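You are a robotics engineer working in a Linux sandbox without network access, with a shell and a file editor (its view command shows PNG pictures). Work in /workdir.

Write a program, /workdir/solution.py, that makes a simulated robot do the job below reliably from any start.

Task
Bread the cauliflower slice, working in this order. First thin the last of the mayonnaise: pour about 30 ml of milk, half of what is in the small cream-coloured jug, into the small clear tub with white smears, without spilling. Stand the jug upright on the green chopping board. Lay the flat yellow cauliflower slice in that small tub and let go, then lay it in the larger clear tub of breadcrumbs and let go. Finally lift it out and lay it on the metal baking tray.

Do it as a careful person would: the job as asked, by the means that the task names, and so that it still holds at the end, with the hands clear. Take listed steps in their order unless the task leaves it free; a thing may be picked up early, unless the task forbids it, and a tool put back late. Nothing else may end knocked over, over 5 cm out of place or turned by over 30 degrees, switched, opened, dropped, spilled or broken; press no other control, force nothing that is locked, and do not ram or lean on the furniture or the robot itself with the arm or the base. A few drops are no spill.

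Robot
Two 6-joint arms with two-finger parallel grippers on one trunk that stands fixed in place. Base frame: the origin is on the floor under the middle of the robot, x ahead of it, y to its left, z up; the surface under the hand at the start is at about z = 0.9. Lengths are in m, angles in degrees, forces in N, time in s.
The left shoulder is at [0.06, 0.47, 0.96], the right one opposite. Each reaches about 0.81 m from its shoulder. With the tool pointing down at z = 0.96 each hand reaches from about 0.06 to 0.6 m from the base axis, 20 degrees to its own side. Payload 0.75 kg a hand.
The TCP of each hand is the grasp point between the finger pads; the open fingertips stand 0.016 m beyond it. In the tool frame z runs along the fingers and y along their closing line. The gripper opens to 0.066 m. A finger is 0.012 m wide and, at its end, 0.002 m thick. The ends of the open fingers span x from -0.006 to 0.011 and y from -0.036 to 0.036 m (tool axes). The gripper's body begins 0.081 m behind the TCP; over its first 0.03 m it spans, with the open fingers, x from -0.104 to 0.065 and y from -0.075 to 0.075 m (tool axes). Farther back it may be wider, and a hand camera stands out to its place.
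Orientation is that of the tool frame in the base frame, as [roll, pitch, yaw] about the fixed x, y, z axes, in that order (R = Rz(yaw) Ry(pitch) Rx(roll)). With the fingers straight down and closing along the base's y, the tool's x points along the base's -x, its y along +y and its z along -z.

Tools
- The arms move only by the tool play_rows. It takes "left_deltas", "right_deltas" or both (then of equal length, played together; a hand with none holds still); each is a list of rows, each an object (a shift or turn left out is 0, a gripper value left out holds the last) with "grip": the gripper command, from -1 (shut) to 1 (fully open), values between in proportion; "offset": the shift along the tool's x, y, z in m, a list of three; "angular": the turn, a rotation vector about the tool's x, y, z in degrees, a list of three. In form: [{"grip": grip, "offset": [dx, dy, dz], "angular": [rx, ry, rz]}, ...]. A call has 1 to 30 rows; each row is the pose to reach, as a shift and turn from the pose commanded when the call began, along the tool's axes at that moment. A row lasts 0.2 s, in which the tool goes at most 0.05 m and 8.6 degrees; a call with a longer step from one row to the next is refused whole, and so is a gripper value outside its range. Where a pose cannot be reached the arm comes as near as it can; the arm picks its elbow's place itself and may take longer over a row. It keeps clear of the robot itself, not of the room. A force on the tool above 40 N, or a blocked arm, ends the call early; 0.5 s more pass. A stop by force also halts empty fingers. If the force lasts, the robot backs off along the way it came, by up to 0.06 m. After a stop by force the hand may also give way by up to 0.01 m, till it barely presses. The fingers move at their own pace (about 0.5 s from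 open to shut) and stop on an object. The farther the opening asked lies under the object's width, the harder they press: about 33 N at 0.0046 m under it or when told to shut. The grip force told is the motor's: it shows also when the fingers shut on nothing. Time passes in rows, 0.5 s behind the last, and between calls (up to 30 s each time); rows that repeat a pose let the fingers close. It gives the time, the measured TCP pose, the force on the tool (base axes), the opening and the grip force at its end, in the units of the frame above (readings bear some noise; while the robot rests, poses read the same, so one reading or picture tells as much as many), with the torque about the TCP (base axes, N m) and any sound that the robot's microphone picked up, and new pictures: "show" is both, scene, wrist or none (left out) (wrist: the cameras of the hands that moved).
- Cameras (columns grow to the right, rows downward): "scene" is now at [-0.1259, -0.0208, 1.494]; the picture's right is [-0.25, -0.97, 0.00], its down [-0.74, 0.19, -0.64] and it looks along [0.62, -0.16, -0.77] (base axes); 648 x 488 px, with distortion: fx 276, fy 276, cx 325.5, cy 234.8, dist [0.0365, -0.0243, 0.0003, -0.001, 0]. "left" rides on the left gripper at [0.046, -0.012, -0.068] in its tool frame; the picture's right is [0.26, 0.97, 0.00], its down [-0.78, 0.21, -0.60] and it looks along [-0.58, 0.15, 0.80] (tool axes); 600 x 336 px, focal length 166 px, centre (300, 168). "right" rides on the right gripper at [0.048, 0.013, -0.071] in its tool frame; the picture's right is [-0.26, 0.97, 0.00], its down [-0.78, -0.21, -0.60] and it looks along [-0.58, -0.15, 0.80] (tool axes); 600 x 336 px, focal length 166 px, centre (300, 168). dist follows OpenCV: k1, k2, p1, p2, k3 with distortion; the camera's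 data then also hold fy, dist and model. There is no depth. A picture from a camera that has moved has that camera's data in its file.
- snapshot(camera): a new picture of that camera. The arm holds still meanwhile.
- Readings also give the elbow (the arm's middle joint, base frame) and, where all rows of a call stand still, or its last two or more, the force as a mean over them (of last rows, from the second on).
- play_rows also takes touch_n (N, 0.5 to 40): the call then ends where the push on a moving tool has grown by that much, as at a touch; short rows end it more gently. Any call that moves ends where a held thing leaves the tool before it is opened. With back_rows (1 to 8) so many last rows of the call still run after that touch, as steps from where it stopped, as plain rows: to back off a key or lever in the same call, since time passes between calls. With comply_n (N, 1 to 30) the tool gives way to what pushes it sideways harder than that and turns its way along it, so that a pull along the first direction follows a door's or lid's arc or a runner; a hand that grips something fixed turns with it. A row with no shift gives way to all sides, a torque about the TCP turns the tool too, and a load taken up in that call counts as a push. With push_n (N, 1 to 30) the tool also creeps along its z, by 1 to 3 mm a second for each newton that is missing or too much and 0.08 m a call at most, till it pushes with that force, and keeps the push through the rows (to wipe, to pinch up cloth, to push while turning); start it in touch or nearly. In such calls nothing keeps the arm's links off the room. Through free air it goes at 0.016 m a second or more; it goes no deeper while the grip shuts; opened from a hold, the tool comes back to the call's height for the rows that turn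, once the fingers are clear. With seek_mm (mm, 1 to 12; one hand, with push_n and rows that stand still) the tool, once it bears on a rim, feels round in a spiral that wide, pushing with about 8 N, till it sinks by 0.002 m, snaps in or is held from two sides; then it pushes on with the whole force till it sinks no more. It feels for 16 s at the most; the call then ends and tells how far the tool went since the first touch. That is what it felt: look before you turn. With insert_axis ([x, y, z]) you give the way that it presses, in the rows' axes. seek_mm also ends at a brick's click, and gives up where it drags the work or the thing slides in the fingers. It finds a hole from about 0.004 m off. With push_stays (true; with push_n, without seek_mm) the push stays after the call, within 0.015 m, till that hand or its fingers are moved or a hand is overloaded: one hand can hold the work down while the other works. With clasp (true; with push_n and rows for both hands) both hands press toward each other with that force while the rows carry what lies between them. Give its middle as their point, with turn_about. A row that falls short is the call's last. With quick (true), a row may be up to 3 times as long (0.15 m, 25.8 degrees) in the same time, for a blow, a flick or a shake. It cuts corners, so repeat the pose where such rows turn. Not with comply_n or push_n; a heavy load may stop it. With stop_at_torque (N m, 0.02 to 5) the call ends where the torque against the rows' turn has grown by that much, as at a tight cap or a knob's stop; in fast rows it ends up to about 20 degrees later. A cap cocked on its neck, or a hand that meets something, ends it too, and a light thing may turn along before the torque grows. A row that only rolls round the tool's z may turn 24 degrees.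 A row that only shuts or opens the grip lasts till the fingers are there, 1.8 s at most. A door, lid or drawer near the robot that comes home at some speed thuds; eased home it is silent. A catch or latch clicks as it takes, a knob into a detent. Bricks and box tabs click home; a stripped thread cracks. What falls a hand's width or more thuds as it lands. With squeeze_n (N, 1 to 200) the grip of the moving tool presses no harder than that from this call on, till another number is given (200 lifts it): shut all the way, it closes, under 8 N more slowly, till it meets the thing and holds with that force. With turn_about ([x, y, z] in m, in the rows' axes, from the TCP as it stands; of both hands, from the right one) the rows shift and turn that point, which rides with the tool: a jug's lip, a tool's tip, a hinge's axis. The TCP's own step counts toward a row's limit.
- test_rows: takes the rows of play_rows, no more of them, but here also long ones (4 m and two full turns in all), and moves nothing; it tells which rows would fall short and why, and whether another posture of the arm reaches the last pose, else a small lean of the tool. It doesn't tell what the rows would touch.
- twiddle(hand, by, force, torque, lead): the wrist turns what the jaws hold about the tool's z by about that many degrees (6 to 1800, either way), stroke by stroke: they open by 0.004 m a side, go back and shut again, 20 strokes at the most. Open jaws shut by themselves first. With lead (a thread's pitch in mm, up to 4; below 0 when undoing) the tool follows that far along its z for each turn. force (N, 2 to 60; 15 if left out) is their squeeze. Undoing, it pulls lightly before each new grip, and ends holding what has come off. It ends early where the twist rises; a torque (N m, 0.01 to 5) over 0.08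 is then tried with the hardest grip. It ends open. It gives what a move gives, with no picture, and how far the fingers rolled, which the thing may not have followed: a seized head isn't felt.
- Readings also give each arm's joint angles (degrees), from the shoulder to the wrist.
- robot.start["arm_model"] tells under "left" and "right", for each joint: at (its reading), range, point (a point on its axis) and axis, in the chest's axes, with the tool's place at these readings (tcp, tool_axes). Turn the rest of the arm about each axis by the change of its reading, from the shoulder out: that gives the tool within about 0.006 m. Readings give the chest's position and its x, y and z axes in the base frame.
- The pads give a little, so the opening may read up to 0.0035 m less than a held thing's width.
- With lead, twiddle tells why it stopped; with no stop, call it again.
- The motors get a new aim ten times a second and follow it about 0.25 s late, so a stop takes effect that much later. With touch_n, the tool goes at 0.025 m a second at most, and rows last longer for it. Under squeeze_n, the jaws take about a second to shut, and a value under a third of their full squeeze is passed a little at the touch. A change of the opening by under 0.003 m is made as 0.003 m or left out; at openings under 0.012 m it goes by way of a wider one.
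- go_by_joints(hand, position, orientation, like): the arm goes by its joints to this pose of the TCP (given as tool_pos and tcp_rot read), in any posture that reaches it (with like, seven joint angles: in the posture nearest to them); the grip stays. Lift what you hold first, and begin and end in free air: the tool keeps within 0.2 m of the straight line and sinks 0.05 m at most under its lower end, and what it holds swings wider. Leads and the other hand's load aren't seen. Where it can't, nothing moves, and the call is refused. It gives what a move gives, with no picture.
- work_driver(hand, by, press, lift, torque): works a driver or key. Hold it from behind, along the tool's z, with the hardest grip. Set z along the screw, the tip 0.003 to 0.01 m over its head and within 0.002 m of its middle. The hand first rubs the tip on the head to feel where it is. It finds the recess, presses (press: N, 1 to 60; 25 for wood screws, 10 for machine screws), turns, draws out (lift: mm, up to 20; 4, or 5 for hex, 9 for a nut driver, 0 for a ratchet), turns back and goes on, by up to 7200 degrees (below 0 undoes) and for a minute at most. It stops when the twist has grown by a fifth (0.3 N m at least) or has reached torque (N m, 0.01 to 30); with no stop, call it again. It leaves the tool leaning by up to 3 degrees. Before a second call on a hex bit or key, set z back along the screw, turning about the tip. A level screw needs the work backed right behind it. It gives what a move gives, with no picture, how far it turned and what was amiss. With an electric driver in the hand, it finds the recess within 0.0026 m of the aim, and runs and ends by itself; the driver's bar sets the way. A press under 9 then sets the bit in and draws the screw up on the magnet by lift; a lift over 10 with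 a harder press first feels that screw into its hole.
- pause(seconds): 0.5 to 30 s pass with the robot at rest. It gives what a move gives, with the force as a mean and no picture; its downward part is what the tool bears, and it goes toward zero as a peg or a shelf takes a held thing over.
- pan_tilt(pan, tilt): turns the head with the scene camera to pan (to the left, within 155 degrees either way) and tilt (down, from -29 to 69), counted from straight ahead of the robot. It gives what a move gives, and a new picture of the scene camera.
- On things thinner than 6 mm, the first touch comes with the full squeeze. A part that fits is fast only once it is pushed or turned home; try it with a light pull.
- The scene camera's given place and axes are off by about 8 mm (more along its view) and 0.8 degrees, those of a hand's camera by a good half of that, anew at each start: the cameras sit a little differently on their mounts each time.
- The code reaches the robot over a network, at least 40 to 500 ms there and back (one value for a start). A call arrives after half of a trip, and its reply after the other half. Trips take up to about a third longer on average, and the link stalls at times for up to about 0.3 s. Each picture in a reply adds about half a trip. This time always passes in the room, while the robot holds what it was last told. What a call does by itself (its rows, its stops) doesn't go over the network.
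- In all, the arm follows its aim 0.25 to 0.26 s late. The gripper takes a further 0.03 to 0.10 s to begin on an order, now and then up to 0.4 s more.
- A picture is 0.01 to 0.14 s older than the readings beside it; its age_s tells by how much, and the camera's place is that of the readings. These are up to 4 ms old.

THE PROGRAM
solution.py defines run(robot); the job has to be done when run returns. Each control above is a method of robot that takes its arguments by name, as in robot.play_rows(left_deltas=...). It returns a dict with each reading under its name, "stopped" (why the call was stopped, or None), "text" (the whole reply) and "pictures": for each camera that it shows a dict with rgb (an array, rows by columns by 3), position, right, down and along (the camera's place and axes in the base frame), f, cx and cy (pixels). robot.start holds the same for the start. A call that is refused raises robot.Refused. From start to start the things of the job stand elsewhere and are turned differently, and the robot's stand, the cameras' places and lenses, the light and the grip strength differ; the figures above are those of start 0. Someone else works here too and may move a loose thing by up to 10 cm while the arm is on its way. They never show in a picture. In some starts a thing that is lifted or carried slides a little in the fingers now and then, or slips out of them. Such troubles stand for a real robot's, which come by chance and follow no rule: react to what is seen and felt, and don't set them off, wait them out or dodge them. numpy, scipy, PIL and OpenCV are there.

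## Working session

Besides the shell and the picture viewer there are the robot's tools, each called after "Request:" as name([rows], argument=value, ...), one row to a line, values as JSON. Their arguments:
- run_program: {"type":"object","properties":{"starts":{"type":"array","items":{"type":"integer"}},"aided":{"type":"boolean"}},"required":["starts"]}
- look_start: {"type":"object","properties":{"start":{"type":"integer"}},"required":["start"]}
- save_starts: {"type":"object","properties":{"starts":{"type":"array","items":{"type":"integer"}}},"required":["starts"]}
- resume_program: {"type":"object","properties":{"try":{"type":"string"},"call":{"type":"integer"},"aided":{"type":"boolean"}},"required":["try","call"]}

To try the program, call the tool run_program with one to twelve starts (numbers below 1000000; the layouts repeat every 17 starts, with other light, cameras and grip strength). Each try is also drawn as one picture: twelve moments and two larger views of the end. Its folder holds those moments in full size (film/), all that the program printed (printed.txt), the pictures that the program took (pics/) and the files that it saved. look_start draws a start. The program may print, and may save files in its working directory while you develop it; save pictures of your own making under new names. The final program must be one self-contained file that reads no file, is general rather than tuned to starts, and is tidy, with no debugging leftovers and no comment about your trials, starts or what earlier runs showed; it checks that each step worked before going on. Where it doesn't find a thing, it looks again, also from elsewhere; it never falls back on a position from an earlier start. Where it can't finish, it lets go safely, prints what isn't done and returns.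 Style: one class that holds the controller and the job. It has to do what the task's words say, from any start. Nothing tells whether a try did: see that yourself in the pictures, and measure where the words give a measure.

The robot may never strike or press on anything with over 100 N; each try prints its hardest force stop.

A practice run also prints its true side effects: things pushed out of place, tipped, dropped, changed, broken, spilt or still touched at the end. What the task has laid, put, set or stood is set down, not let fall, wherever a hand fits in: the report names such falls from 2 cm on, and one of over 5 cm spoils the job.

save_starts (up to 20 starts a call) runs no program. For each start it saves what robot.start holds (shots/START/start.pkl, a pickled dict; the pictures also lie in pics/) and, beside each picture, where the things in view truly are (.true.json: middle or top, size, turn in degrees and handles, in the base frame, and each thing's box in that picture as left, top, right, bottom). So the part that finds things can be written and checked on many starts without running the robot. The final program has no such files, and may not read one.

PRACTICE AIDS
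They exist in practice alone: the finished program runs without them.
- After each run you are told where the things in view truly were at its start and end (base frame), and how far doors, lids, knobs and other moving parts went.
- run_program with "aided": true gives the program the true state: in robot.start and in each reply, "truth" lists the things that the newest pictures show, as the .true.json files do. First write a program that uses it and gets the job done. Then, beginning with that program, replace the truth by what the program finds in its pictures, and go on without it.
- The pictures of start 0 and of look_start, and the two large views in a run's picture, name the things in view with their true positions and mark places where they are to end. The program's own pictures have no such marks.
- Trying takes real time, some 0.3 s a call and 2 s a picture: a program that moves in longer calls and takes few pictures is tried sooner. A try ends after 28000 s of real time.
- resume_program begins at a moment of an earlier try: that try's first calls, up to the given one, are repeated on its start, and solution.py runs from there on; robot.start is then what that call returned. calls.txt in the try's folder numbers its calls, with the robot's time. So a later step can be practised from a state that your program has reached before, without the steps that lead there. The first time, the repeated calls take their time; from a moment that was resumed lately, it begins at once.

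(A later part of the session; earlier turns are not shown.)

```bash
cd /workdir; ls; cat mk.sh; wc -l p0.py p0b.py p1.py p2.py p3.py dev.py
```

```text
ba.py
cal5.pkl
cams3.pkl
crop.py
dev.py
devbase.py
e2.py
e3.py
finfit.py
jugfit.py
kin.py
lay.py
ld.py
mk.sh
mont.py
offs.py
p0.py
p0b.py
p1.py
p1_old.py
p2.py
p2_old.py
p3.py
pics
reg.py
reg3.pkl
reg3.py
runs
shapes.py
shots
solution.py
start0
t1.py
t10.py
t11.py
t12.py
t13.py
t14.py
t15.py
t16.py
t17.py
t18.py
t19.py
t2.py
t20.py
t21.py
t3.py
t4.py
t5.py
t6.py
t7.py
t8.py
t9.py
tr.py
v
vis.py
x0.py
x1.py
x2.py
x3.py
x4.py
x5.py
x6.py
x7.py
#!/bin/bash
# dev build: ./mk.sh [extra.py]
cat p0.py p0b.py p1.py p2.py p3.py dev.py "$@" > solution.py
  356 p0.py
  140 p0b.py
  315 p1.py
  186 p2.py
  183 p3.py
   31 dev.py
 1211 total
```

```bash
cd /workdir; cat p0.py p0b.py
```

```text
"""Bread a cauliflower slice: thin the mayonnaise with milk, then dip, crumb and tray the slice."""
from contextlib import suppress
from types import SimpleNamespace as Record

import cv2
import numpy as np
from scipy.interpolate import CubicSpline
from scipy.ndimage import (gaussian_filter1d, grey_closing, grey_opening, map_coordinates, maximum_filter,
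                           maximum_filter1d, minimum_filter)
from scipy.optimize import least_squares
from scipy.spatial.transform import Rotation

COUNTER = 0.9
UP = np.array([0.0, 0.0, 1.0])
OPEN = 0.066
JOINTS = [0, 1, 3, 4, 5, 6]
LEAST_OPENING = {"jug": 0.004, "slice": 0.035}
PARKED = np.array([-30, -20, 90, 0, 108, 0.0])
LOOKOUTS = np.array([[57, 22, 55, -4, 99, 46], [40, 6, 76, 0, 97, -30], [9, -4, 87, 2, 106, 9],
                     [48, 4, 75, 12, 92, -50], [25, 0, 85, 0, 100, 60], [70, 15, 65, 0, 100, 0.0]])
SIDEWAYS = np.array([20, 10, 75, -140, -70, 115.0])
DOWNWARD = np.array([20, 70, 0, 90.0])
PINCH = np.array([0.0025, 0, 0.01])
POUR_YAW = -15
DOSE = 30
TILTS = np.array([50, 55, 60, 64, 66, 68, 70, 72, 74, 76, 78, 80, 82, 84, 86, 90, 100])
KEPT = np.array([150, 127, 104, 85, 76, 67, 59, 52, 45.5, 39.4, 33.5, 28, 23, 18, 14, 8, 0])


# ---------------------------------------------------------------- geometry

def unit(v):
    v = np.asarray(v, float)
    return v / np.maximum(np.linalg.norm(v, axis=-1, keepdims=True), 1e-12)


def turn(vector):
    """Rotation matrix of a rotation vector in radians."""
    return cv2.Rodrigues(np.asarray(vector, float))[0]


def turn_vector(matrix):
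    return Rotation.from_matrix(matrix).as_rotvec()


def yawed(degrees):
    return turn(np.radians(degrees) * UP)


def wrap(degrees, period=360.0):
    return (degrees + period / 2) % period - period / 2


def heading(v):
    return float(np.degrees(np.arctan2(v[1], v[0])))


def tool_axes(azimuth, pitch):
    """Tool frame that points toward `azimuth`, `pitch` below the level, and closes level."""
    return yawed(azimuth) @ turn([0, np.radians(90 + pitch), 0])


def read_arm(start, hand):
    """An arm's joints and tool in the base frame."""
    model, chest = start["arm_model"][hand], np.array(start["chest axes"]).T
    origin = np.array(start["chest position"])
    return Record(zero=np.array(model["at"])[JOINTS], limits=np.array(model["range"])[JOINTS],
                  axes=unit(np.array(model["axis"])[JOINTS] @ chest.T),
                  points=np.array(model["point"])[JOINTS] @ chest.T + origin,
                  tcp=chest @ model["tcp"] + origin,
                  frame=Rotation.from_matrix(chest @ np.array(model["tool_axes"]).T).as_matrix())


def forward(arm, q):
    """TCP, tool axes, and each joint's axis and point, at the joint angles q."""
    R, t = np.eye(3), np.zeros(3)
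    axes, points = np.empty((6, 3)), np.empty((6, 3))
    for i in range(6):
        axes[i], points[i] = R @ arm.axes[i], R @ arm.points[i] + t
        R = R @ turn(arm.axes[i] * np.radians(q[i] - arm.zero[i]))
        t = points[i] - R @ arm.points[i]
    return R @ arm.tcp + t, R @ arm.frame, axes, points


def inverse(arm, p, R, q):
    """Joint angles near q that give the pose, and how far off it they stay."""
    q = np.array(q, float)
    for _ in range(40):
        tcp, frame, axes, points = forward(arm, q)
        error = np.r_[p - tcp, 0.2 * turn_vector(R @ frame.T)]
        if np.linalg.norm(error) < 3e-5:
            break
        J = np.r_[np.cross(axes, tcp - points).T, 0.2 * axes.T]
        step = np.degrees(np.linalg.solve(J.T @ J + 1e-5 * np.eye(6), J.T @ error))
        q = np.clip(q + step * min(1, 20 / np.abs(step).max()), *arm.limits.T)
    return q, np.linalg.norm(error)


# ---------------------------------------------------------------- cameras

def camera(picture):
    axes = np.array([picture["right"], picture["down"], picture["along"]], float).T
    return Record(rgb=np.asarray(picture["rgb"]), p=np.array(picture["position"], float),
                  R=Rotation.from_matrix(axes).as_matrix(),
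                  f=np.array([picture["f"], picture.get("fy", picture["f"])], float),
                  c=np.array([picture["cx"], picture["cy"]], float) - 0.5,
                  dist=np.array(picture.get("dist", np.zeros(5)), float),
                  free=np.ones(np.shape(picture["rgb"])[:2], np.float32))


def placed(cam, p, R):
    return Record(**{**vars(cam), "p": p, "R": R})


def nudged(cam, change):
    """The camera shifted and turned a little along its own axes."""
    return placed(cam, cam.p + cam.R @ change[:3], cam.R @ turn(change[3:6]))


def project(cam, points):
    local = (np.asarray(points, float) - cam.p) @ cam.R
    depth = np.maximum(local[..., 2], 1e-3)
    x, y = local[..., 0] / depth, local[..., 1] / depth
    if cam.dist.any():
        k1, k2, p1, p2, k3 = cam.dist
        r = np.minimum(x * x + y * y, 2.5)
        gain = 1 + r * (k1 + r * (k2 + r * k3))
        x, y = (x * gain + 2 * p1 * x * y + p2 * (r + 2 * x * x),
                y * gain + 2 * p2 * x * y + p1 * (r + 2 * y * y))
    return np.stack([x, y], -1) * cam.f + cam.c


def on_level(cam, pixels, z):
    """Where the pixels' rays meet the level plane at height z."""
    flat = (np.asarray(pixels, float) - cam.c) / cam.f
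    if cam.dist.any():
        flat = cv2.undistortPoints(flat.reshape(-1, 1, 2), np.eye(3), cam.dist).reshape(flat.shape)
    rays = np.concatenate([flat, np.ones(flat.shape[:-1] + (1,))], -1) @ cam.R.T
    return cam.p + rays * ((z - cam.p[2]) / rays[..., 2:])


def in_view(cam, pixels, margin=2):
    size = np.array(cam.rgb.shape[1::-1])
    return np.all((pixels > margin) & (pixels < size - 1 - margin), axis=-1)


def sample(image, pixels):
    return map_coordinates(image, [pixels[..., 1], pixels[..., 0]], order=1, mode="nearest")


def plan_view(cam, low, high, z, step):
    """The picture redrawn on a level grid (rows along x), what of it is seen, and the grid."""
    x, y = np.meshgrid(np.arange(low[0], high[0], step), np.arange(low[1], high[1], step),
                       indexing="ij")
    grid = np.stack([x, y, np.full_like(x, z)], -1)
    pixels = project(cam, grid).astype(np.float32)
    rgb = cv2.remap(cam.rgb, pixels[..., 0], pixels[..., 1], cv2.INTER_LINEAR)
    return rgb.astype(np.float32), in_view(cam, pixels, 1), grid


def blur(image, sigma):
    return cv2.GaussianBlur(np.asarray(image, np.float32), (0, 0), sigma)


def grain(cam, low, high, step):
    """The counter's speckle in plan view, evened out in contrast."""
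    rgb, seen, grid = plan_view(cam, low, high, COUNTER, step)
    light = np.log(rgb.mean(2) + 10)
    speckle = blur(light, 0.0016 / step) - blur(light, 0.005 / step)
    speckle /= np.sqrt(blur(speckle ** 2, 0.008 / step) + 0.012 ** 2)
    smooth = blur(rgb, 0.003 / step)
    seen &= (smooth.mean(2) > 45) & (np.ptp(smooth, axis=2) < 0.28 * smooth.max(2))
    seen &= np.linalg.norm(grid - cam.p, axis=-1) < 3 * (cam.p[2] - COUNTER)
    return (speckle * seen).astype(np.float32), seen, grid


def match_counter(cam, scene, reach):
    """Pixels of the hand's and of the scene camera that show the same spots of the counter."""
    step, half = 0.0015, 14
    radius = int(reach / step)
    size = 1.6 * (cam.p[2] - COUNTER) + reach + 0.03
    ours, seen, grid = grain(cam, cam.p - size, cam.p + size, step)
    theirs = grain(scene, cam.p - size, cam.p + size, step)[0]
    whole = cv2.blur(seen.astype(np.float32), (2 * half + 1,) * 2) > 0.85
    edge, pairs = half + radius, []
    for i in range(edge, len(ours) - edge, 14):
        for j in range(edge, ours.shape[1] - edge, 14):
            if not whole[i, j]:
                continue
            fit = cv2.matchTemplate(theirs[i - edge:i + edge + 1, j - edge:j + edge + 1],
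                                    ours[i - half:i + half + 1, j - half:j + half + 1], cv2.TM_CCORR)
            a, b = np.unravel_index(fit.argmax(), fit.shape)
            if fit[a, b] > 0.33 * (2 * half + 1) ** 2 and 0 < min(a, b) and max(a, b) < 2 * radius:
                shift = np.array([a + summit(fit[a - 1:a + 2, b]), b + summit(fit[a, b - 1:b + 2]), radius])
                pairs.append([grid[i, j], grid[i, j] + (shift - radius) * step])
    if len(pairs) < 12:
        return None
    pairs = np.array(pairs)
    agree = cv2.findHomography(pairs[:, 0, :2] * 1000, pairs[:, 1, :2] * 1000, cv2.RANSAC, 1.2)[1]
    if agree is None or agree.sum() < 12:
        return None
    pairs = pairs[agree.ravel() > 0]
    pairs = pairs[::len(pairs) // 80 + 1]
    return project(cam, pairs[:, 0]), project(scene, pairs[:, 1])


def summit(three):
    """Offset of a parabola's top from the middle of three values."""
    return 0.5 * (three[0] - three[2]) / min(three[0] - 2 * three[1] + three[2], -1e-9)


def outward(cam, points, normals):
    """Pixels of outline points, and the directions in the picture across the outline."""
    local = (points - cam.p) @ cam.R
    across = normals @ cam.R
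    across = across - local * ((across * local).sum(-1) / (local * local).sum(-1))[..., None]
    return project(cam, points), unit(across[..., :2])


def find_edges(image, pixels, across, reach):
    """The steepest fall of the image near each pixel along `across`: its place and height."""
    offsets = np.arange(-reach - 0.75, reach + 0.76, 0.25)
    values = sample(image, pixels[:, None] + offsets[:, None] * across[:, None])
    fall = values[:, :-6] - values[:, 6:]
    best = (fall * (1 - 0.3 * (offsets[3:-3] / reach) ** 2)).argmax(1)
    return pixels + offsets[best + 3, None] * across, fall[np.arange(len(best)), best]


# ---------------------------------------------------------------- shapes

FINGER = np.array([[-0.0023, 0, 0.016], [0.0073, 0, 0.016], [0.0073, 0.003, 0.016], [0.0145, 0.0165, -0.018],
                   [0.018, 0.034, -0.036], [0.02, 0.04, -0.05], [-0.027, 0.04, -0.066], [-0.027, 0.006, -0.05]])


def finger_outline(opening):
    """Points of both fingertips' outline as the hand's camera sees it, with inward normals."""
    points, normals = [], []
    for side in (1, -1):
        y = side * opening / 2
        edges = [([-0.0034, y + side * 0.0003, 0.013], [-0.0184, y + side * 0.0044, -0.029], 12),
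                 ([-0.0007, y, 0.016], [0.0057, y, 0.016], 5),
                 ([0.0077, y + side * 0.0037, 0.014], [0.0124, y + side * 0.0126, -0.008], 10)]
        for start, end, count in edges:
            inward = np.cross(np.subtract(end, start), np.subtract(start, [0.05, 0.013, -0.071]))
            inward *= np.sign(inward @ (np.array([0.001, y + side * 0.002, 0.006]) - start))
            points.append(np.linspace(start, end, count))
            normals.append(np.tile(unit(inward), (count, 1)))
    return np.vstack(points), np.vstack(normals)


JUG_HEIGHTS = np.array([0, 0.008, 0.02, 0.028, 0.035, 0.042, 0.05, 0.062, 0.072, 0.082, 0.091, 0.1])
JUG_RADII = np.array([272, 304, 341, 364, 376, 373, 356, 328, 305, 294, 300, 308]) * 1e-4
JUG_LIP = np.array([-0.0385, 0, 0.1])
HANDLE = np.array([[0.0353, 0.0826], [0.0466, 0.0868], [0.0624, 0.0824], [0.0712, 0.0704],
                   [0.0705, 0.0567], [0.059, 0.0393], [0.0438, 0.0295]])
HANDLE_BAR = np.array([0.0038, 0.0073])


def jug_radius(z, angle=0.0):
    """Outer radius of the jug at height z; the handle is at angle 0, the spout opposite."""
    spout = np.exp(-(wrap(np.degrees(angle) + 180) / 20) ** 2) * np.clip((z - 0.076) / 0.024, 0, 1)
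    return np.interp(z, JUG_HEIGHTS, JUG_RADII) + (-JUG_LIP[0] - JUG_RADII[-1]) * spout


def jug_outline(eye):
    """Points of the jug's outline as seen from `eye`, and their normals, all in the jug's frame."""
    def surface(z, a):
        return np.stack([jug_radius(z, a) * np.cos(a), jug_radius(z, a) * np.sin(a), z + 0 * a], -1)

    z = np.linspace(0.004, 0.096, 20)
    slope = (jug_radius(z + 0.004) - jug_radius(z - 0.004)) / 0.008
    half = np.arccos(np.clip((jug_radius(z) + slope * (eye[2] - z)) / np.hypot(*eye[:2]), -1, 1))
    points, normals = [], []
    for a in np.arctan2(eye[1], eye[0]) + np.array([half, -half]):
        points.append(surface(z, a))
        normals.append(np.c_[np.cos(a), np.sin(a), -slope])
    a = np.linspace(0, 2 * np.pi, 32, endpoint=False)
    for level, side in ((0.0, -1), (0.1, 1)):
        ring = surface(level, a)
        normal = np.cross(surface(level, a + 0.05) - surface(level, a - 0.05), ring - eye)
        points.append(ring)
        normals.append(normal * np.sign((normal * (unit(ring * [1, 1, 0]) + side * UP)).sum(1))[:, None])
    curve = CubicSpline(np.linspace(0, 1, len(HANDLE)), np.insert(HANDLE, 1, 0, axis=1))
    share = np.linspace(0.03, 0.97, 22)
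    middle, along = curve(share), unit(curve(share, 1))
    normal = unit(np.cross(along, middle - eye))
    bar = HANDLE_BAR[[0, 1, 0]]
    for side in (1, -1):
        points.append(middle + side * bar * unit(bar * normal))
        normals.append(side * normal)
    return np.vstack(points), unit(np.vstack(normals))


def against_body(eye, points):
    """Which points of the jug have its body before or behind them."""
    line = points[:, None] + np.linspace(-0.1, 0.1, 51)[:, None] * unit(eye - points)[:, None]
    z = line[..., 2]
    return ((np.abs(z - 0.05) < 0.0495) & (np.linalg.norm(line[..., :2], axis=-1) < jug_radius(z) - 0.001)).any(1)


def edge_profiles(cam, pixels, across, offsets):
    """How much each pixel, shifted by the offsets along `across`, looks like a plain thing's edge."""
    image = cam.rgb.astype(np.float32)
    rows = pixels[:, None] + offsets[:, None] * across[:, None]
    values = sum(cv2.remap(image, (rows + t * across[:, None, ::-1] * [1, -1]).astype(np.float32), None,
                           cv2.INTER_LINEAR) for t in (-1.5, 0, 1.5)) / 3
    fall = -gaussian_filter1d(values, 2.5, axis=1, order=1, mode="nearest") * 10
    size = np.linalg.norm(fall, axis=2) * np.where(fall.sum(2) > 0, 1, 0.6)
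    return size / (maximum_filter1d(size, 13, axis=1) + 0.08 * (values.mean(2) + 30))


def fit_jug(cams, pose_of, guess, spread, reaches=(10, 5, 3)):
    """Fit the parameters of pose_of to the jug's outline; gives them and how well it fits (0 to 1)."""
    def outline(cam, x):
        p, R = pose_of(x)
        points, normals = jug_outline((cam.p - p) @ R)
        return outward(cam, points @ R.T + p, normals @ R.T) + (points,)

    x, random = np.array(guess, float), np.random.default_rng(0)
    for reach in reaches:
        offsets = np.arange(-reach, reach + 0.1, 0.25)
        profiles, slopes = [], []
        for cam in cams:
            pixels, across, points = outline(cam, x)
            p, R = pose_of(x)
            clear = in_view(cam, pixels, 3) & (sample(cam.free, pixels) > 0.5)
            clear &= ~against_body((cam.p - p) @ R, points)
            moved = [((outline(cam, x + 0.01 * d)[0] - pixels) * across).sum(1) * 100 for d in np.diag(spread)]
            slopes.append(np.array(moved).T[clear])
            profiles.append(edge_profiles(cam, pixels, across, offsets)[clear])
        profiles, slopes = np.vstack(profiles), np.vstack(slopes)
        if len(slopes) < 20:
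            return x, 0.0
        soft = gaussian_filter1d(profiles, 0.4 * reach, axis=1)
        soft[:, [0, -1]] = soft.mean()

        def score(shifts, table=soft, caution=0.25):
            columns = np.clip(np.round((shifts @ slopes.T + reach) * 4).astype(int), 0, len(offsets) - 1)
            return (table[np.arange(len(slopes)), columns].sum(-1)
                    - caution * ((shifts + (x - guess) / spread) ** 2).sum(-1))

        cover = np.linalg.inv(slopes.T @ slopes / len(slopes) / (0.3 * reach) ** 2 + np.eye(len(x)))
        shifts = random.multivariate_normal(0 * x, cover, 3000) * random.random((3000, 1)) * 1.5
        shifts = shifts[np.argsort(-score(shifts))[:24]]
        for size in np.geomspace(0.4, 0.03, 14):
            steps = random.multivariate_normal(0 * x, cover, (24, 20)) * size * (np.arange(20) > 0)[:, None]
            shifts += steps[np.arange(24), score(shifts[:, None] + steps).argmax(1)]
        best = shifts[score(shifts).argmax()]
        x = x + best * spread
    return x, score(best, profiles, 0) / len(slopes)


def standing(x, z=COUNTER):
    """Pose of an upright thing from x, y, yaw and, where given, an error of height."""
    return np.array([x[0], x[1], z + sum(x[3:])]), yawed(x[2])



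# ---------------------------------------------------------------- finding things

BOARD = Record(size=(0.15, 0.1), power=12, z=COUNTER + 0.007)
TRAY = Record(size=(0.195, 0.135), power=12, z=COUNTER + 0.012)
BELLY = Record(size=(0.042, 0.035), power=2, z=COUNTER + 0.04)
SLICE = Record(size=(0.057, 0.029), power=4, z=COUNTER + 0.012)
SMALL_TUB = Record(size=(0.076, 0.075), power=2.55, z=COUNTER + 0.038)
CRUMB_TUB = Record(size=(0.1005, 0.1074), power=2.55, z=COUNTER + 0.051)
CRUMBS = Record(size=(0.077, 0.08), power=2.55, z=COUNTER + 0.007)
WORK = np.array([[0.12, -0.85], [0.98, 0.62]])


def beyond(shape, offsets):
    """How far points, given in a flat shape's own axes, lie outside its outline."""
    u = np.abs(offsets[..., :2]) / shape.size + 1e-6
    level = (u ** shape.power).sum(-1) ** (1 / shape.power)
    return (level - 1) / np.linalg.norm((u / level[..., None]) ** (shape.power - 1) / shape.size, axis=-1)


def outside(shape, place, points):
    """The same for points in the base frame and the shape at place = (x, y, yaw)."""
    return beyond(shape, (np.asarray(points)[..., :2] - place[:2]) @ yawed(place[2])[:2, :2])


def tones(cam, area, z, step):
    """Plan view as lightness, yellowness and redness against the counter's grey."""
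    rgb, seen, grid = plan_view(cam, *area, z, step)
    seen &= sample(cam.free, project(cam, grid)) > 0.5
    red, green, blue = np.moveaxis(blur(rgb, 0.0015 / step) / cam.grey, 2, 0)
    light = (red + green + blue) / 3 + 0.1
    return Record(light=light, yellow=((red + green) / 2 - blue) / light, red=(red - green) / light,
                  seen=seen, grid=grid, step=step)


def search(plan, evidence, shape, bands, pitch):
    """The place (x, y, yaw) of a shape that scores best, and the score.

    Each band (from, to, weight) along the outline adds its mean evidence times its weight.
    """
    half = int((np.hypot(*shape.size) + max(band[1] for band in bands)) / plan.step) + 1
    offsets = (np.stack(np.mgrid[:2 * half + 1, :2 * half + 1], -1) - half) * plan.step
    padded = np.pad(np.asarray(evidence, np.float32), half)

    def best(yaw):
        distance = outside(shape, (0, 0, yaw), offsets) / plan.step
        template = 0
        for low, high, weight in bands:
            band = np.clip(np.minimum(distance - low / plan.step, high / plan.step - distance) + 0.5, 0, 1)
            template = template + band * weight / band.sum()
        scores = cv2.matchTemplate(padded, template.astype(np.float32), cv2.TM_CCORR)
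        i, j = np.add(np.unravel_index(scores[1:-1, 1:-1].argmax(), np.subtract(scores.shape, 2)), 1)
        shift = np.array([summit(scores[i - 1:i + 2, j]), summit(scores[i, j - 1:j + 2])])
        return np.r_[plan.grid[i, j, :2] + np.clip(shift, -1, 1) * plan.step, yaw], scores[i, j]

    yaw = max(np.arange(0, 180, pitch), key=lambda yaw: best(yaw)[1])
    for span in (0.6 * pitch, 0.25 * pitch):
        yaw += span * np.clip(summit([best(yaw + k * span)[1] for k in (-1, 0, 1)]), -1, 1)
    return best(yaw)


def ramp(values, low, high):
    return np.clip((values - low) / (high - low), 0, 1)


def around(place, radius):
    return np.array([place[:2] - radius, place[:2] + radius])


def see_board(cams, area):
    plan = tones(cams[0], area, BOARD.z, 0.004)
    green = ramp(plan.yellow, 0.1, 0.2) * ramp(plan.red, 0.09, 0.05)
    green = np.where(plan.seen & (plan.light > 0.55), green, 0.4)
    return search(plan, green, BOARD, [(-0.06, 0, 1), (0, 0.02, -0.8)], 10)


def see_tray(cams, area):
    plan = tones(cams[0], area, TRAY.z, 0.004)
    plain = (plan.light > 0.5) & (plan.light < 1.15) & plan.seen
    brown = np.where(plain, blur(plan.yellow + plan.red, 0.8), 1)
    stains = ramp(brown - minimum_filter(blur(brown, 1.2), 15), 0.07, 0.11) * (brown < 0.45)
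    return search(plan, grey_closing(stains, 11), TRAY, [(-0.12, 0, 1), (0, 0.03, -0.5)], 10)


def see_slice(cams, area, z=SLICE.z):
    plan = tones(cams[0], area, z, 0.001 if np.ptp(area, axis=0).max() < 0.25 else 0.003)
    near = int(0.015 / plan.step)
    golden = ramp(maximum_filter(blur(plan.red, near / 5), 2 * near), 0.03, 0.07)
    golden *= ramp(maximum_filter(plan.light, near), 0.8, 1.1) * ramp(plan.red - 0.6 * plan.yellow, 0.08, 0)
    return max((search(plan, np.where(plan.seen, ramp(plan.yellow, least, least + 0.14) * golden, 0.4), SLICE,
                       [(-0.02, 0, 1), (0, 0.012, -1)], 12) for least in (0.13, 0.23)), key=lambda fit: fit[1])


def see_rim(cams, area, shape=SMALL_TUB):
    """A clear tub shows by its rim: a pale, bluish ridge."""
    ridges, views = 0, 0
    for cam in cams:
        plan = tones(cam, area, shape.z, 0.002)
        glint = np.log(plan.light) - 2 * plan.yellow
        clear = minimum_filter(plan.seen & (plan.light > 0.5) & (plan.yellow < 0.2), 7)
        ridges = ridges + np.clip((glint - blur(glint, 4)) / 0.06, -1, 1) * clear
        views = views + clear
    return search(plan, ridges / np.maximum(views, 1), shape,
                  [(-0.008, -0.002, 0.6), (0.001, 0.007, -0.3), (-0.017, -0.011, -0.3)], 12)


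def see_crumbs(cams, area):
    """The large tub: a bright, grainy heap with a rim over it."""
    plan = tones(cams[0], area, CRUMBS.z, 0.003)
    bright = grey_closing(plan.light, 5)
    grainy = ramp(bright, 1.25, 1.5) * ramp(maximum_filter(bright - plan.light, 7), 0.04, 0.12)
    heap, score = search(plan, grainy * plan.seen, CRUMBS, [(-0.05, 0, 1), (0.005, 0.025, -1)], 30)
    place, rim = see_rim(cams, around(heap, 0.15), CRUMB_TUB)
    return (place, max(score, 0) / 2 + rim) if np.linalg.norm(place[:2] - heap[:2]) < 0.03 else (place, rim)


def see_jug(cams, area):
    """Try the jug's outline on the brightest plain patches."""
    plan = tones(cams[0], area, BELLY.z, 0.003)
    cream = ramp(grey_opening(plan.light, 7), 1.25, 1.55) * (plan.yellow < 0.25) * plan.seen
    fits = []
    for _ in range(3):
        patch = search(plan, cream, BELLY, [(-0.03, 0, 1), (0.004, 0.02, -0.6)], 30)[0]
        cream = cream * (outside(BELLY, patch, plan.grid) > 0.02)
        fits += [fit_jug(cams, standing, np.r_[patch[:2], yaw], np.array([0.015, 0.015, 35]))
                 for yaw in (0, 90, 180, -90)]
        if max(fit[1] for fit in fits) > 0.65:
            break
    return max(fits, key=lambda fit: fit[1])


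def tub_floor(cam, tub):
    """Lightness of the spots on the small tub's floor."""
    plan = tones(cam, around(tub, 0.05), COUNTER + 0.004, 0.002)
    return plan.light[np.linalg.norm(plan.grid[..., :2] - tub[:2], axis=-1) < 0.045]


FINDERS = {"jug": (see_jug, 0.68), "small tub": (see_rim, 0.45), "crumb tub": (see_crumbs, 0.6),
           "board": (see_board, 0.55), "tray": (see_tray, 0.55), "slice": (see_slice, 0.55)}
```

```bash
cd /workdir; cat p1.py
```

```text
class Cook:
    """The controller and the job. The right arm does the work; the left one keeps out of the way."""

    def __init__(self, robot):
        self.robot = robot
        self.now = robot.start
        self.arm = read_arm(robot.start, "right")
        self.shoulder = self.arm.points[1]
        self.aim = self.joints()
        self.way = np.zeros(6)          # the direction in which each joint moved last
        self.drag = np.zeros((2, 6))    # lag that was learnt, for either direction
        self.error = np.zeros(18)       # joint offsets, arm's foot, fingers, hand camera
        self.scene_error = np.zeros(6)
        self.map = self.mount = self.hand_grey = None
        self.views, self.fingers = [], []
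        self.places = {}
        self.holds = self.held = None   # the name of the held thing, its pose in the tool's frame
        self.first_drop = None

    # ------------------------------------------------------------ the arm

    def read_pose(self):
        return (np.array(self.now["right_tool_pos"]),
                Rotation.from_euler("xyz", self.now["right_tcp_rot"], degrees=True).as_matrix())

    def joints(self):
        """The joint angles as read, made finer by the reading of the tool's pose."""
        return inverse(self.arm, *self.read_pose(), np.array(self.now["right_joint angles"])[JOINTS])[0]

    def pose(self, q=None, error=None):
        """Where the tool truly is."""
        error = self.error if error is None else error
        p, R = forward(self.arm, (self.joints() if q is None else q) + error[:6])[:2]
        return p + error[6:9] + R @ error[9:12], R

    def solve(self, p, R, q):
        """Joint readings near q at which the tool truly has this pose, or None."""
        q, miss = inverse(self.arm, p - self.error[6:9] - R @ self.error[9:12], R, q + self.error[:6])
        q = q - self.error[:6]
        inside = np.all(np.abs(q - self.arm.limits.mean(1)) < np.ptp(self.arm.limits, axis=1) / 2 - 4)
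        return q if miss < 3e-4 and inside and q[2] > 14 else None

    def trace(self, poses, q=None, step=0.02, angle=4.0):
        """Joint path from q straight through the poses, or None where the arm can't follow."""
        path, q = [], self.joints() if q is None else q
        p, R = self.pose(q)
        for goal, frame in poses:
            swing = turn_vector(frame @ R.T)
            count = int(max(np.linalg.norm(goal - p) / step, np.degrees(np.linalg.norm(swing)) / angle)) + 1
            for share in np.arange(1, count + 1) / count:
                after = self.solve(p + share * (goal - p), turn(share * swing) @ R, q)
                if after is None or np.abs(after - q).max() > 22:
                    return None
                q = after
                path.append(q)
            p, R = goal, frame

    def lag(self, q, way):
        """How far friction and weight keep each joint from its aim when it has moved this way."""
        points = forward(self.arm, q)[3]
        reach = np.linalg.norm((points[5] - points[1])[:2])
        return np.where(way < 0, self.drag[0] + [0.1, 0.1 + 5 * reach, 1.0, 0, 0, 0],
                        self.drag[1] + [-0.1, 1.8 * reach - 0.7, 0.05, 0, 0, 0])

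    def play(self, aims):
        """Send aims of the joints as rows; tells whether they ran to their end."""
        steps, last = [], self.aim
        for aim in aims:
            (p0, R0), (p1, R1) = forward(self.arm, last)[:2], forward(self.arm, aim)[:2]
            parts = int(max(np.linalg.norm(p1 - p0) / 0.04,
                            np.degrees(np.linalg.norm(turn_vector(R1 @ R0.T))) / 7.5)) + 1
            steps += [last + (aim - last) * k / parts for k in range(1, parts + 1)]
            last = aim
        for first in range(0, len(steps), 30):
            p0, R0 = forward(self.arm, self.aim)[:2]
            rows = []
            for self.aim in steps[first:first + 30]:
                p, R = forward(self.arm, self.aim)[:2]
                rows.append({"offset": (R0.T @ (p - p0)).tolist(),
                             "angular": np.degrees(turn_vector(R0.T @ R)).tolist()})
            self.now = self.robot.play_rows(right_deltas=rows)
            stopped = self.now["stopped"]
            if stopped:
                self.note("STOP", stopped, self.now["right_ft_force"], self.now["right_opening"], self.joints().round())
                self.swing(self.joints())
            self.check_hold()
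            if stopped:
                return False
        return True

    def follow(self, path, free):
        """Run along a joint path, each joint aimed ahead by its lag, which it learns in free air."""
        last, aims, run = self.joints(), [], np.zeros(6)
        behind = last - self.aim
        for q in path:
            moving = np.abs(q - last) > 0.15
            way = np.where(moving, np.sign(q - last), self.way)
            run = np.where(way == self.way, run, 0) + moving * np.abs(q - last)
            self.way, last = way, np.where(moving, q, last)
            behind = np.where(moving, self.lag(q, way), behind)
            behind[3:] = 0
            aims.append(q - behind)
        done = self.play(aims)
        if done and free:
            miss = np.clip(self.joints() - path[-1], -0.8, 0.8)
            for j in (1, 2):
                self.drag[int(self.way[j] > 0), j] += 0.5 * miss[j] * (run[j] > 1.5)
        return done

    def move(self, *poses, step=0.02, angle=4.0, within=None, free=True):
        """Go straight through the poses. Friction alone can set off a stop: then go on slowly."""
        for _ in range(3):
            path = self.trace(poses, None, step, angle)
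            if path is None:
                raise RuntimeError("a place that the arm needs is out of its reach")
            if self.follow(path, free):
                return self.settle(*poses[-1], within) if within else None
            at = self.pose()[0]
            detours = [np.linalg.norm(at - a[0]) + np.linalg.norm(at - b[0]) - np.linalg.norm(a[0] - b[0])
                       for a, b in zip([self.pose(path[0]), *poses], poses)]
            poses, step, angle = poses[np.argmin(detours):], step / 2, angle / 2
        raise RuntimeError("the arm is held up")

    def settle(self, p, R, within):
        """Work the tool onto the pose against the joints' friction."""
        for _ in range(6):
            q = self.joints()
            goal = self.solve(p, R, q)
            if goal is None or np.linalg.norm(self.pose(q)[0] - p) < within:
                break
            way = np.where(np.abs(goal - q) > 0.06, np.sign(goal - q), 0)
            aim = np.where(way == self.way, self.aim + goal - q, goal - self.lag(goal, way))
            aim = np.where(way == 0, self.aim, aim)
            aim[[0, 3, 4, 5]] = goal[[0, 3, 4, 5]]
            self.way = np.where(way == 0, self.way, way)
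            self.play([aim])
        self.note("settled", _, np.round((self.pose()[0] - p) * 1000, 1))

    def swing(self, q):
        """Go through free air by the joints to the posture q."""
        if q is None:
            raise RuntimeError("a place that the arm needs is out of its reach")
        p, R = forward(self.arm, q)[:2]
        self.now = self.robot.go_by_joints(
            hand="right", position=p.tolist(), like=np.insert(q, 2, 0).tolist(),
            orientation=Rotation.from_matrix(R).as_euler("xyz", degrees=True).tolist())
        self.aim, self.way = inverse(self.arm, p, R, self.joints())[0], np.zeros(6)

    def bend_wrist(self, sign):
        """High over the counter, bend the wrist to the side that the next work needs."""
        if self.joints()[4] * sign < 0:
            self.rise()
            for bend in (-sign, sign):
                self.swing(np.array([30, -10, 80, -75, 40 * bend, 75.0]))

    def rise(self, height=COUNTER + 0.17):
        """Lift the tool as it is turned, drawing it in where the arm is too short for that."""
        p, R = self.pose()
        inward = unit((self.shoulder - p) * [1, 1, 0])
        for draw in np.arange(0, 0.2, 0.02):
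            goal = p + (height - p[2]) * UP + draw * inward
            path = self.trace([(goal, R)])
            if p[2] < height - 0.01 and path is not None and path[-1][2] > 35:
                return self.move((goal, R), step=0.012)

    def grip(self, opening, rows=1, **options):
        row = {"grip": float(np.clip(2 * opening / OPEN - 1, -1, 1))}
        self.now = self.robot.play_rows(right_deltas=[row] * rows, **options)
        return self.now["right_opening"]

    def take(self, name, p, R):
        """Note that the fingers hold this thing, which now has this pose."""
        at, frame = self.pose()
        self.holds, self.held = name, (frame.T @ (p - at), frame.T @ R)

    def held_pose(self):
        p, R = self.pose()
        return p + R @ self.held[0], R @ self.held[1]

    def holding(self, p, R):
        """The tool's pose that gives the held thing this pose."""
        frame = R @ self.held[1].T
        return p - frame @ self.held[0], frame

    def check_hold(self):
        if self.holds and self.now["right_opening"] < LEAST_OPENING[self.holds]:
            name, self.holds = self.holds, None
            raise RuntimeError(f"the {name} is not in the fingers")

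    # ------------------------------------------------------------ cameras and calibration

    def scene(self):
        cam = nudged(camera(self.robot.snapshot(camera="scene")["pictures"]["scene"]), self.scene_error)
        cam.grey = self.map.grey
        return cam

    def look(self, learn=False):
        """A picture of the hand's camera, in its true place. It can also improve the calibration."""
        cam = camera(self.robot.snapshot(camera="right")["pictures"]["right"])
        if self.mount is None:
            p, R = self.read_pose()
            self.mount = placed(cam, R.T @ (cam.p - p), R.T @ cam.R)
        view = Record(cam=cam, q=self.joints(), opening=self.now["right_opening"])
        if learn:
            self.learn_from(view)
        cam = self.hand_camera(view)
        cam.free, cam.grey = self.beside_fingers(view), self.hand_grey
        return cam

    def learn_from(self, view):
        if len(self.fingers) < 4 and view.opening > OPEN - 0.002:
            self.find_fingers(view)
        for reach in (0.025,) if self.views else (0.06, 0.012):
            view.pairs = match_counter(self.hand_camera(view), nudged(self.map, self.scene_error), reach)
            if view.pairs is None:
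                return
            self.calibrate(self.views + [view])
        view.grey = [np.median(sample(blur(layer, 2), view.pairs[0])) for layer in cv2.split(view.cam.rgb)]
        self.views.append(view)
        self.hand_grey = np.median([view.grey for view in self.views], axis=0)

    def hand_camera(self, view, error=None):
        error = self.error if error is None else error
        p, R = self.pose(view.q, error)
        mount = nudged(self.mount, error[12:])
        return placed(view.cam, p + R @ mount.p, R @ mount.R)

    def beside_fingers(self, view):
        """Mask of the picture's part that the fingers don't hide."""
        mount = nudged(self.mount, self.error[12:])
        free = np.ones(view.cam.rgb.shape[:2], np.uint8)
        for side in (1, -1):
            corners = FINGER.copy()
            corners[:, 1] = side * (corners[:, 1] + view.opening / 2)
            cv2.fillConvexPoly(free, cv2.convexHull(project(mount, corners).astype(np.int32)), 0)
        return cv2.erode(free, np.ones((7, 7), np.uint8)).astype(np.float32)

    def find_fingers(self, view):
        """Measure the fingertips' outline: it tells how the camera sits on the hand."""
        image = np.log(blur(view.cam.rgb.mean(2), 0.6) + 15)
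        points, normals = finger_outline(view.opening)
        across = outward(self.mount, points, normals)[1]
        steps = np.arange(-0.015, 0.0151, 0.001)
        shifts = np.stack(np.meshgrid(steps, steps, steps), -1).reshape(-1, 1, 3)
        pixels = project(self.mount, points - shifts)
        contrast = sample(image, pixels - 2 * across) - sample(image, pixels + 2 * across)
        pixels = pixels[np.minimum(contrast, 0.5).mean(1).argmax()]
        edges, fall = find_edges(np.exp(image), pixels, across, 2.5)
        good = fall > 15
        if good.mean() > 0.6:
            self.fingers.append((points[good], edges[good], across[good]))

    def calibrate(self, views):
        """Find the errors of the arm and the cameras that make all their pictures agree."""
        spread = np.r_[[2.5] * 6, 0.003, 0.003, 0.002, [0.002] * 3, [0.004] * 3, [0.008] * 3,
                       [0.008] * 3, [0.014] * 3]

        def misfit(x):
            scene, mount = nudged(self.map, x[18:]), nudged(self.mount, x[12:18])
            parts = [x / spread]
            for view in views:
                gap = (on_level(self.hand_camera(view, x[:18]), view.pairs[0], COUNTER)
                       - on_level(scene, view.pairs[1], COUNTER))
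                parts.append(gap[:, :2].ravel() / 0.0015)
            for points, edges, across in self.fingers:
                parts.append(((project(mount, points) - edges) * across).sum(1) / 0.6)
            return np.concatenate(parts)

        result = least_squares(misfit, np.r_[self.error, self.scene_error], x_scale=spread,
                               loss="soft_l1", max_nfev=12)
        self.error, self.scene_error = result.x[:18], result.x[18:]
        self.note("calib", len(views), len(views[-1].pairs[0]), len(self.fingers), np.round(result.x[:6], 1), np.round(result.x[6:15] * 1000, 1), np.round(result.x[18:21] * 1000, 1), np.round(np.sqrt(np.mean(result.fun ** 2)), 2))

    def survey(self):
        """Clear the head's view, map the counter and calibrate the arm against that map."""
        self.now = self.robot.go_by_joints(hand="left", position=[0.29, 0.6, 1.18], orientation=[180, 0, -150])
        self.swing(PARKED)
        self.now = self.robot.pan_tilt(pan=-9, tilt=47)
        self.map = camera(self.now["pictures"]["scene"])
        rgb, seen, _ = plan_view(self.map, (0.22, -0.6), (0.52, 0.5), COUNTER, 0.003)
        self.map.grey = np.median(blur(rgb, 2)[seen], axis=0)
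        for q in LOOKOUTS:
            self.swing(q)
            self.look(learn=True)
            if len(self.views) >= 3:
                return
        raise RuntimeError("the cameras' pictures of the counter don't match")

    def see(self, name, cams, area=WORK, **options):
        """The place (x, y, yaw) of a thing in these pictures, or None."""
        finder, least = FINDERS[name]
        place, score = finder(cams, area, **options)
        self.note("see", name, place.round(3), round(float(score), 2))
        unmoved = name in self.places and np.linalg.norm(place[:2] - self.places[name][:2]) < 0.015
        if score < least * (0.7 if unmoved and name != "jug" else 1):
            return None
        self.places[name] = place
        return place

    def find(self, name):
        """Where a thing is now. If need be, the arm swings aside and the hand's camera looks too."""
        place = self.see(name, [self.scene()])
        for waist in (10, 65, 35, 0 if self.holds else -25):
            if place is None:
                self.rise()
                self.swing(np.r_[waist, self.joints()[1:]])
                cams = [self.scene(), self.look()]
                place = self.see(name, cams)
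                place = self.see(name, cams[::-1]) if place is None else place
        if place is None:
            raise RuntimeError(f"the {name} is nowhere to be seen")
        return place
```

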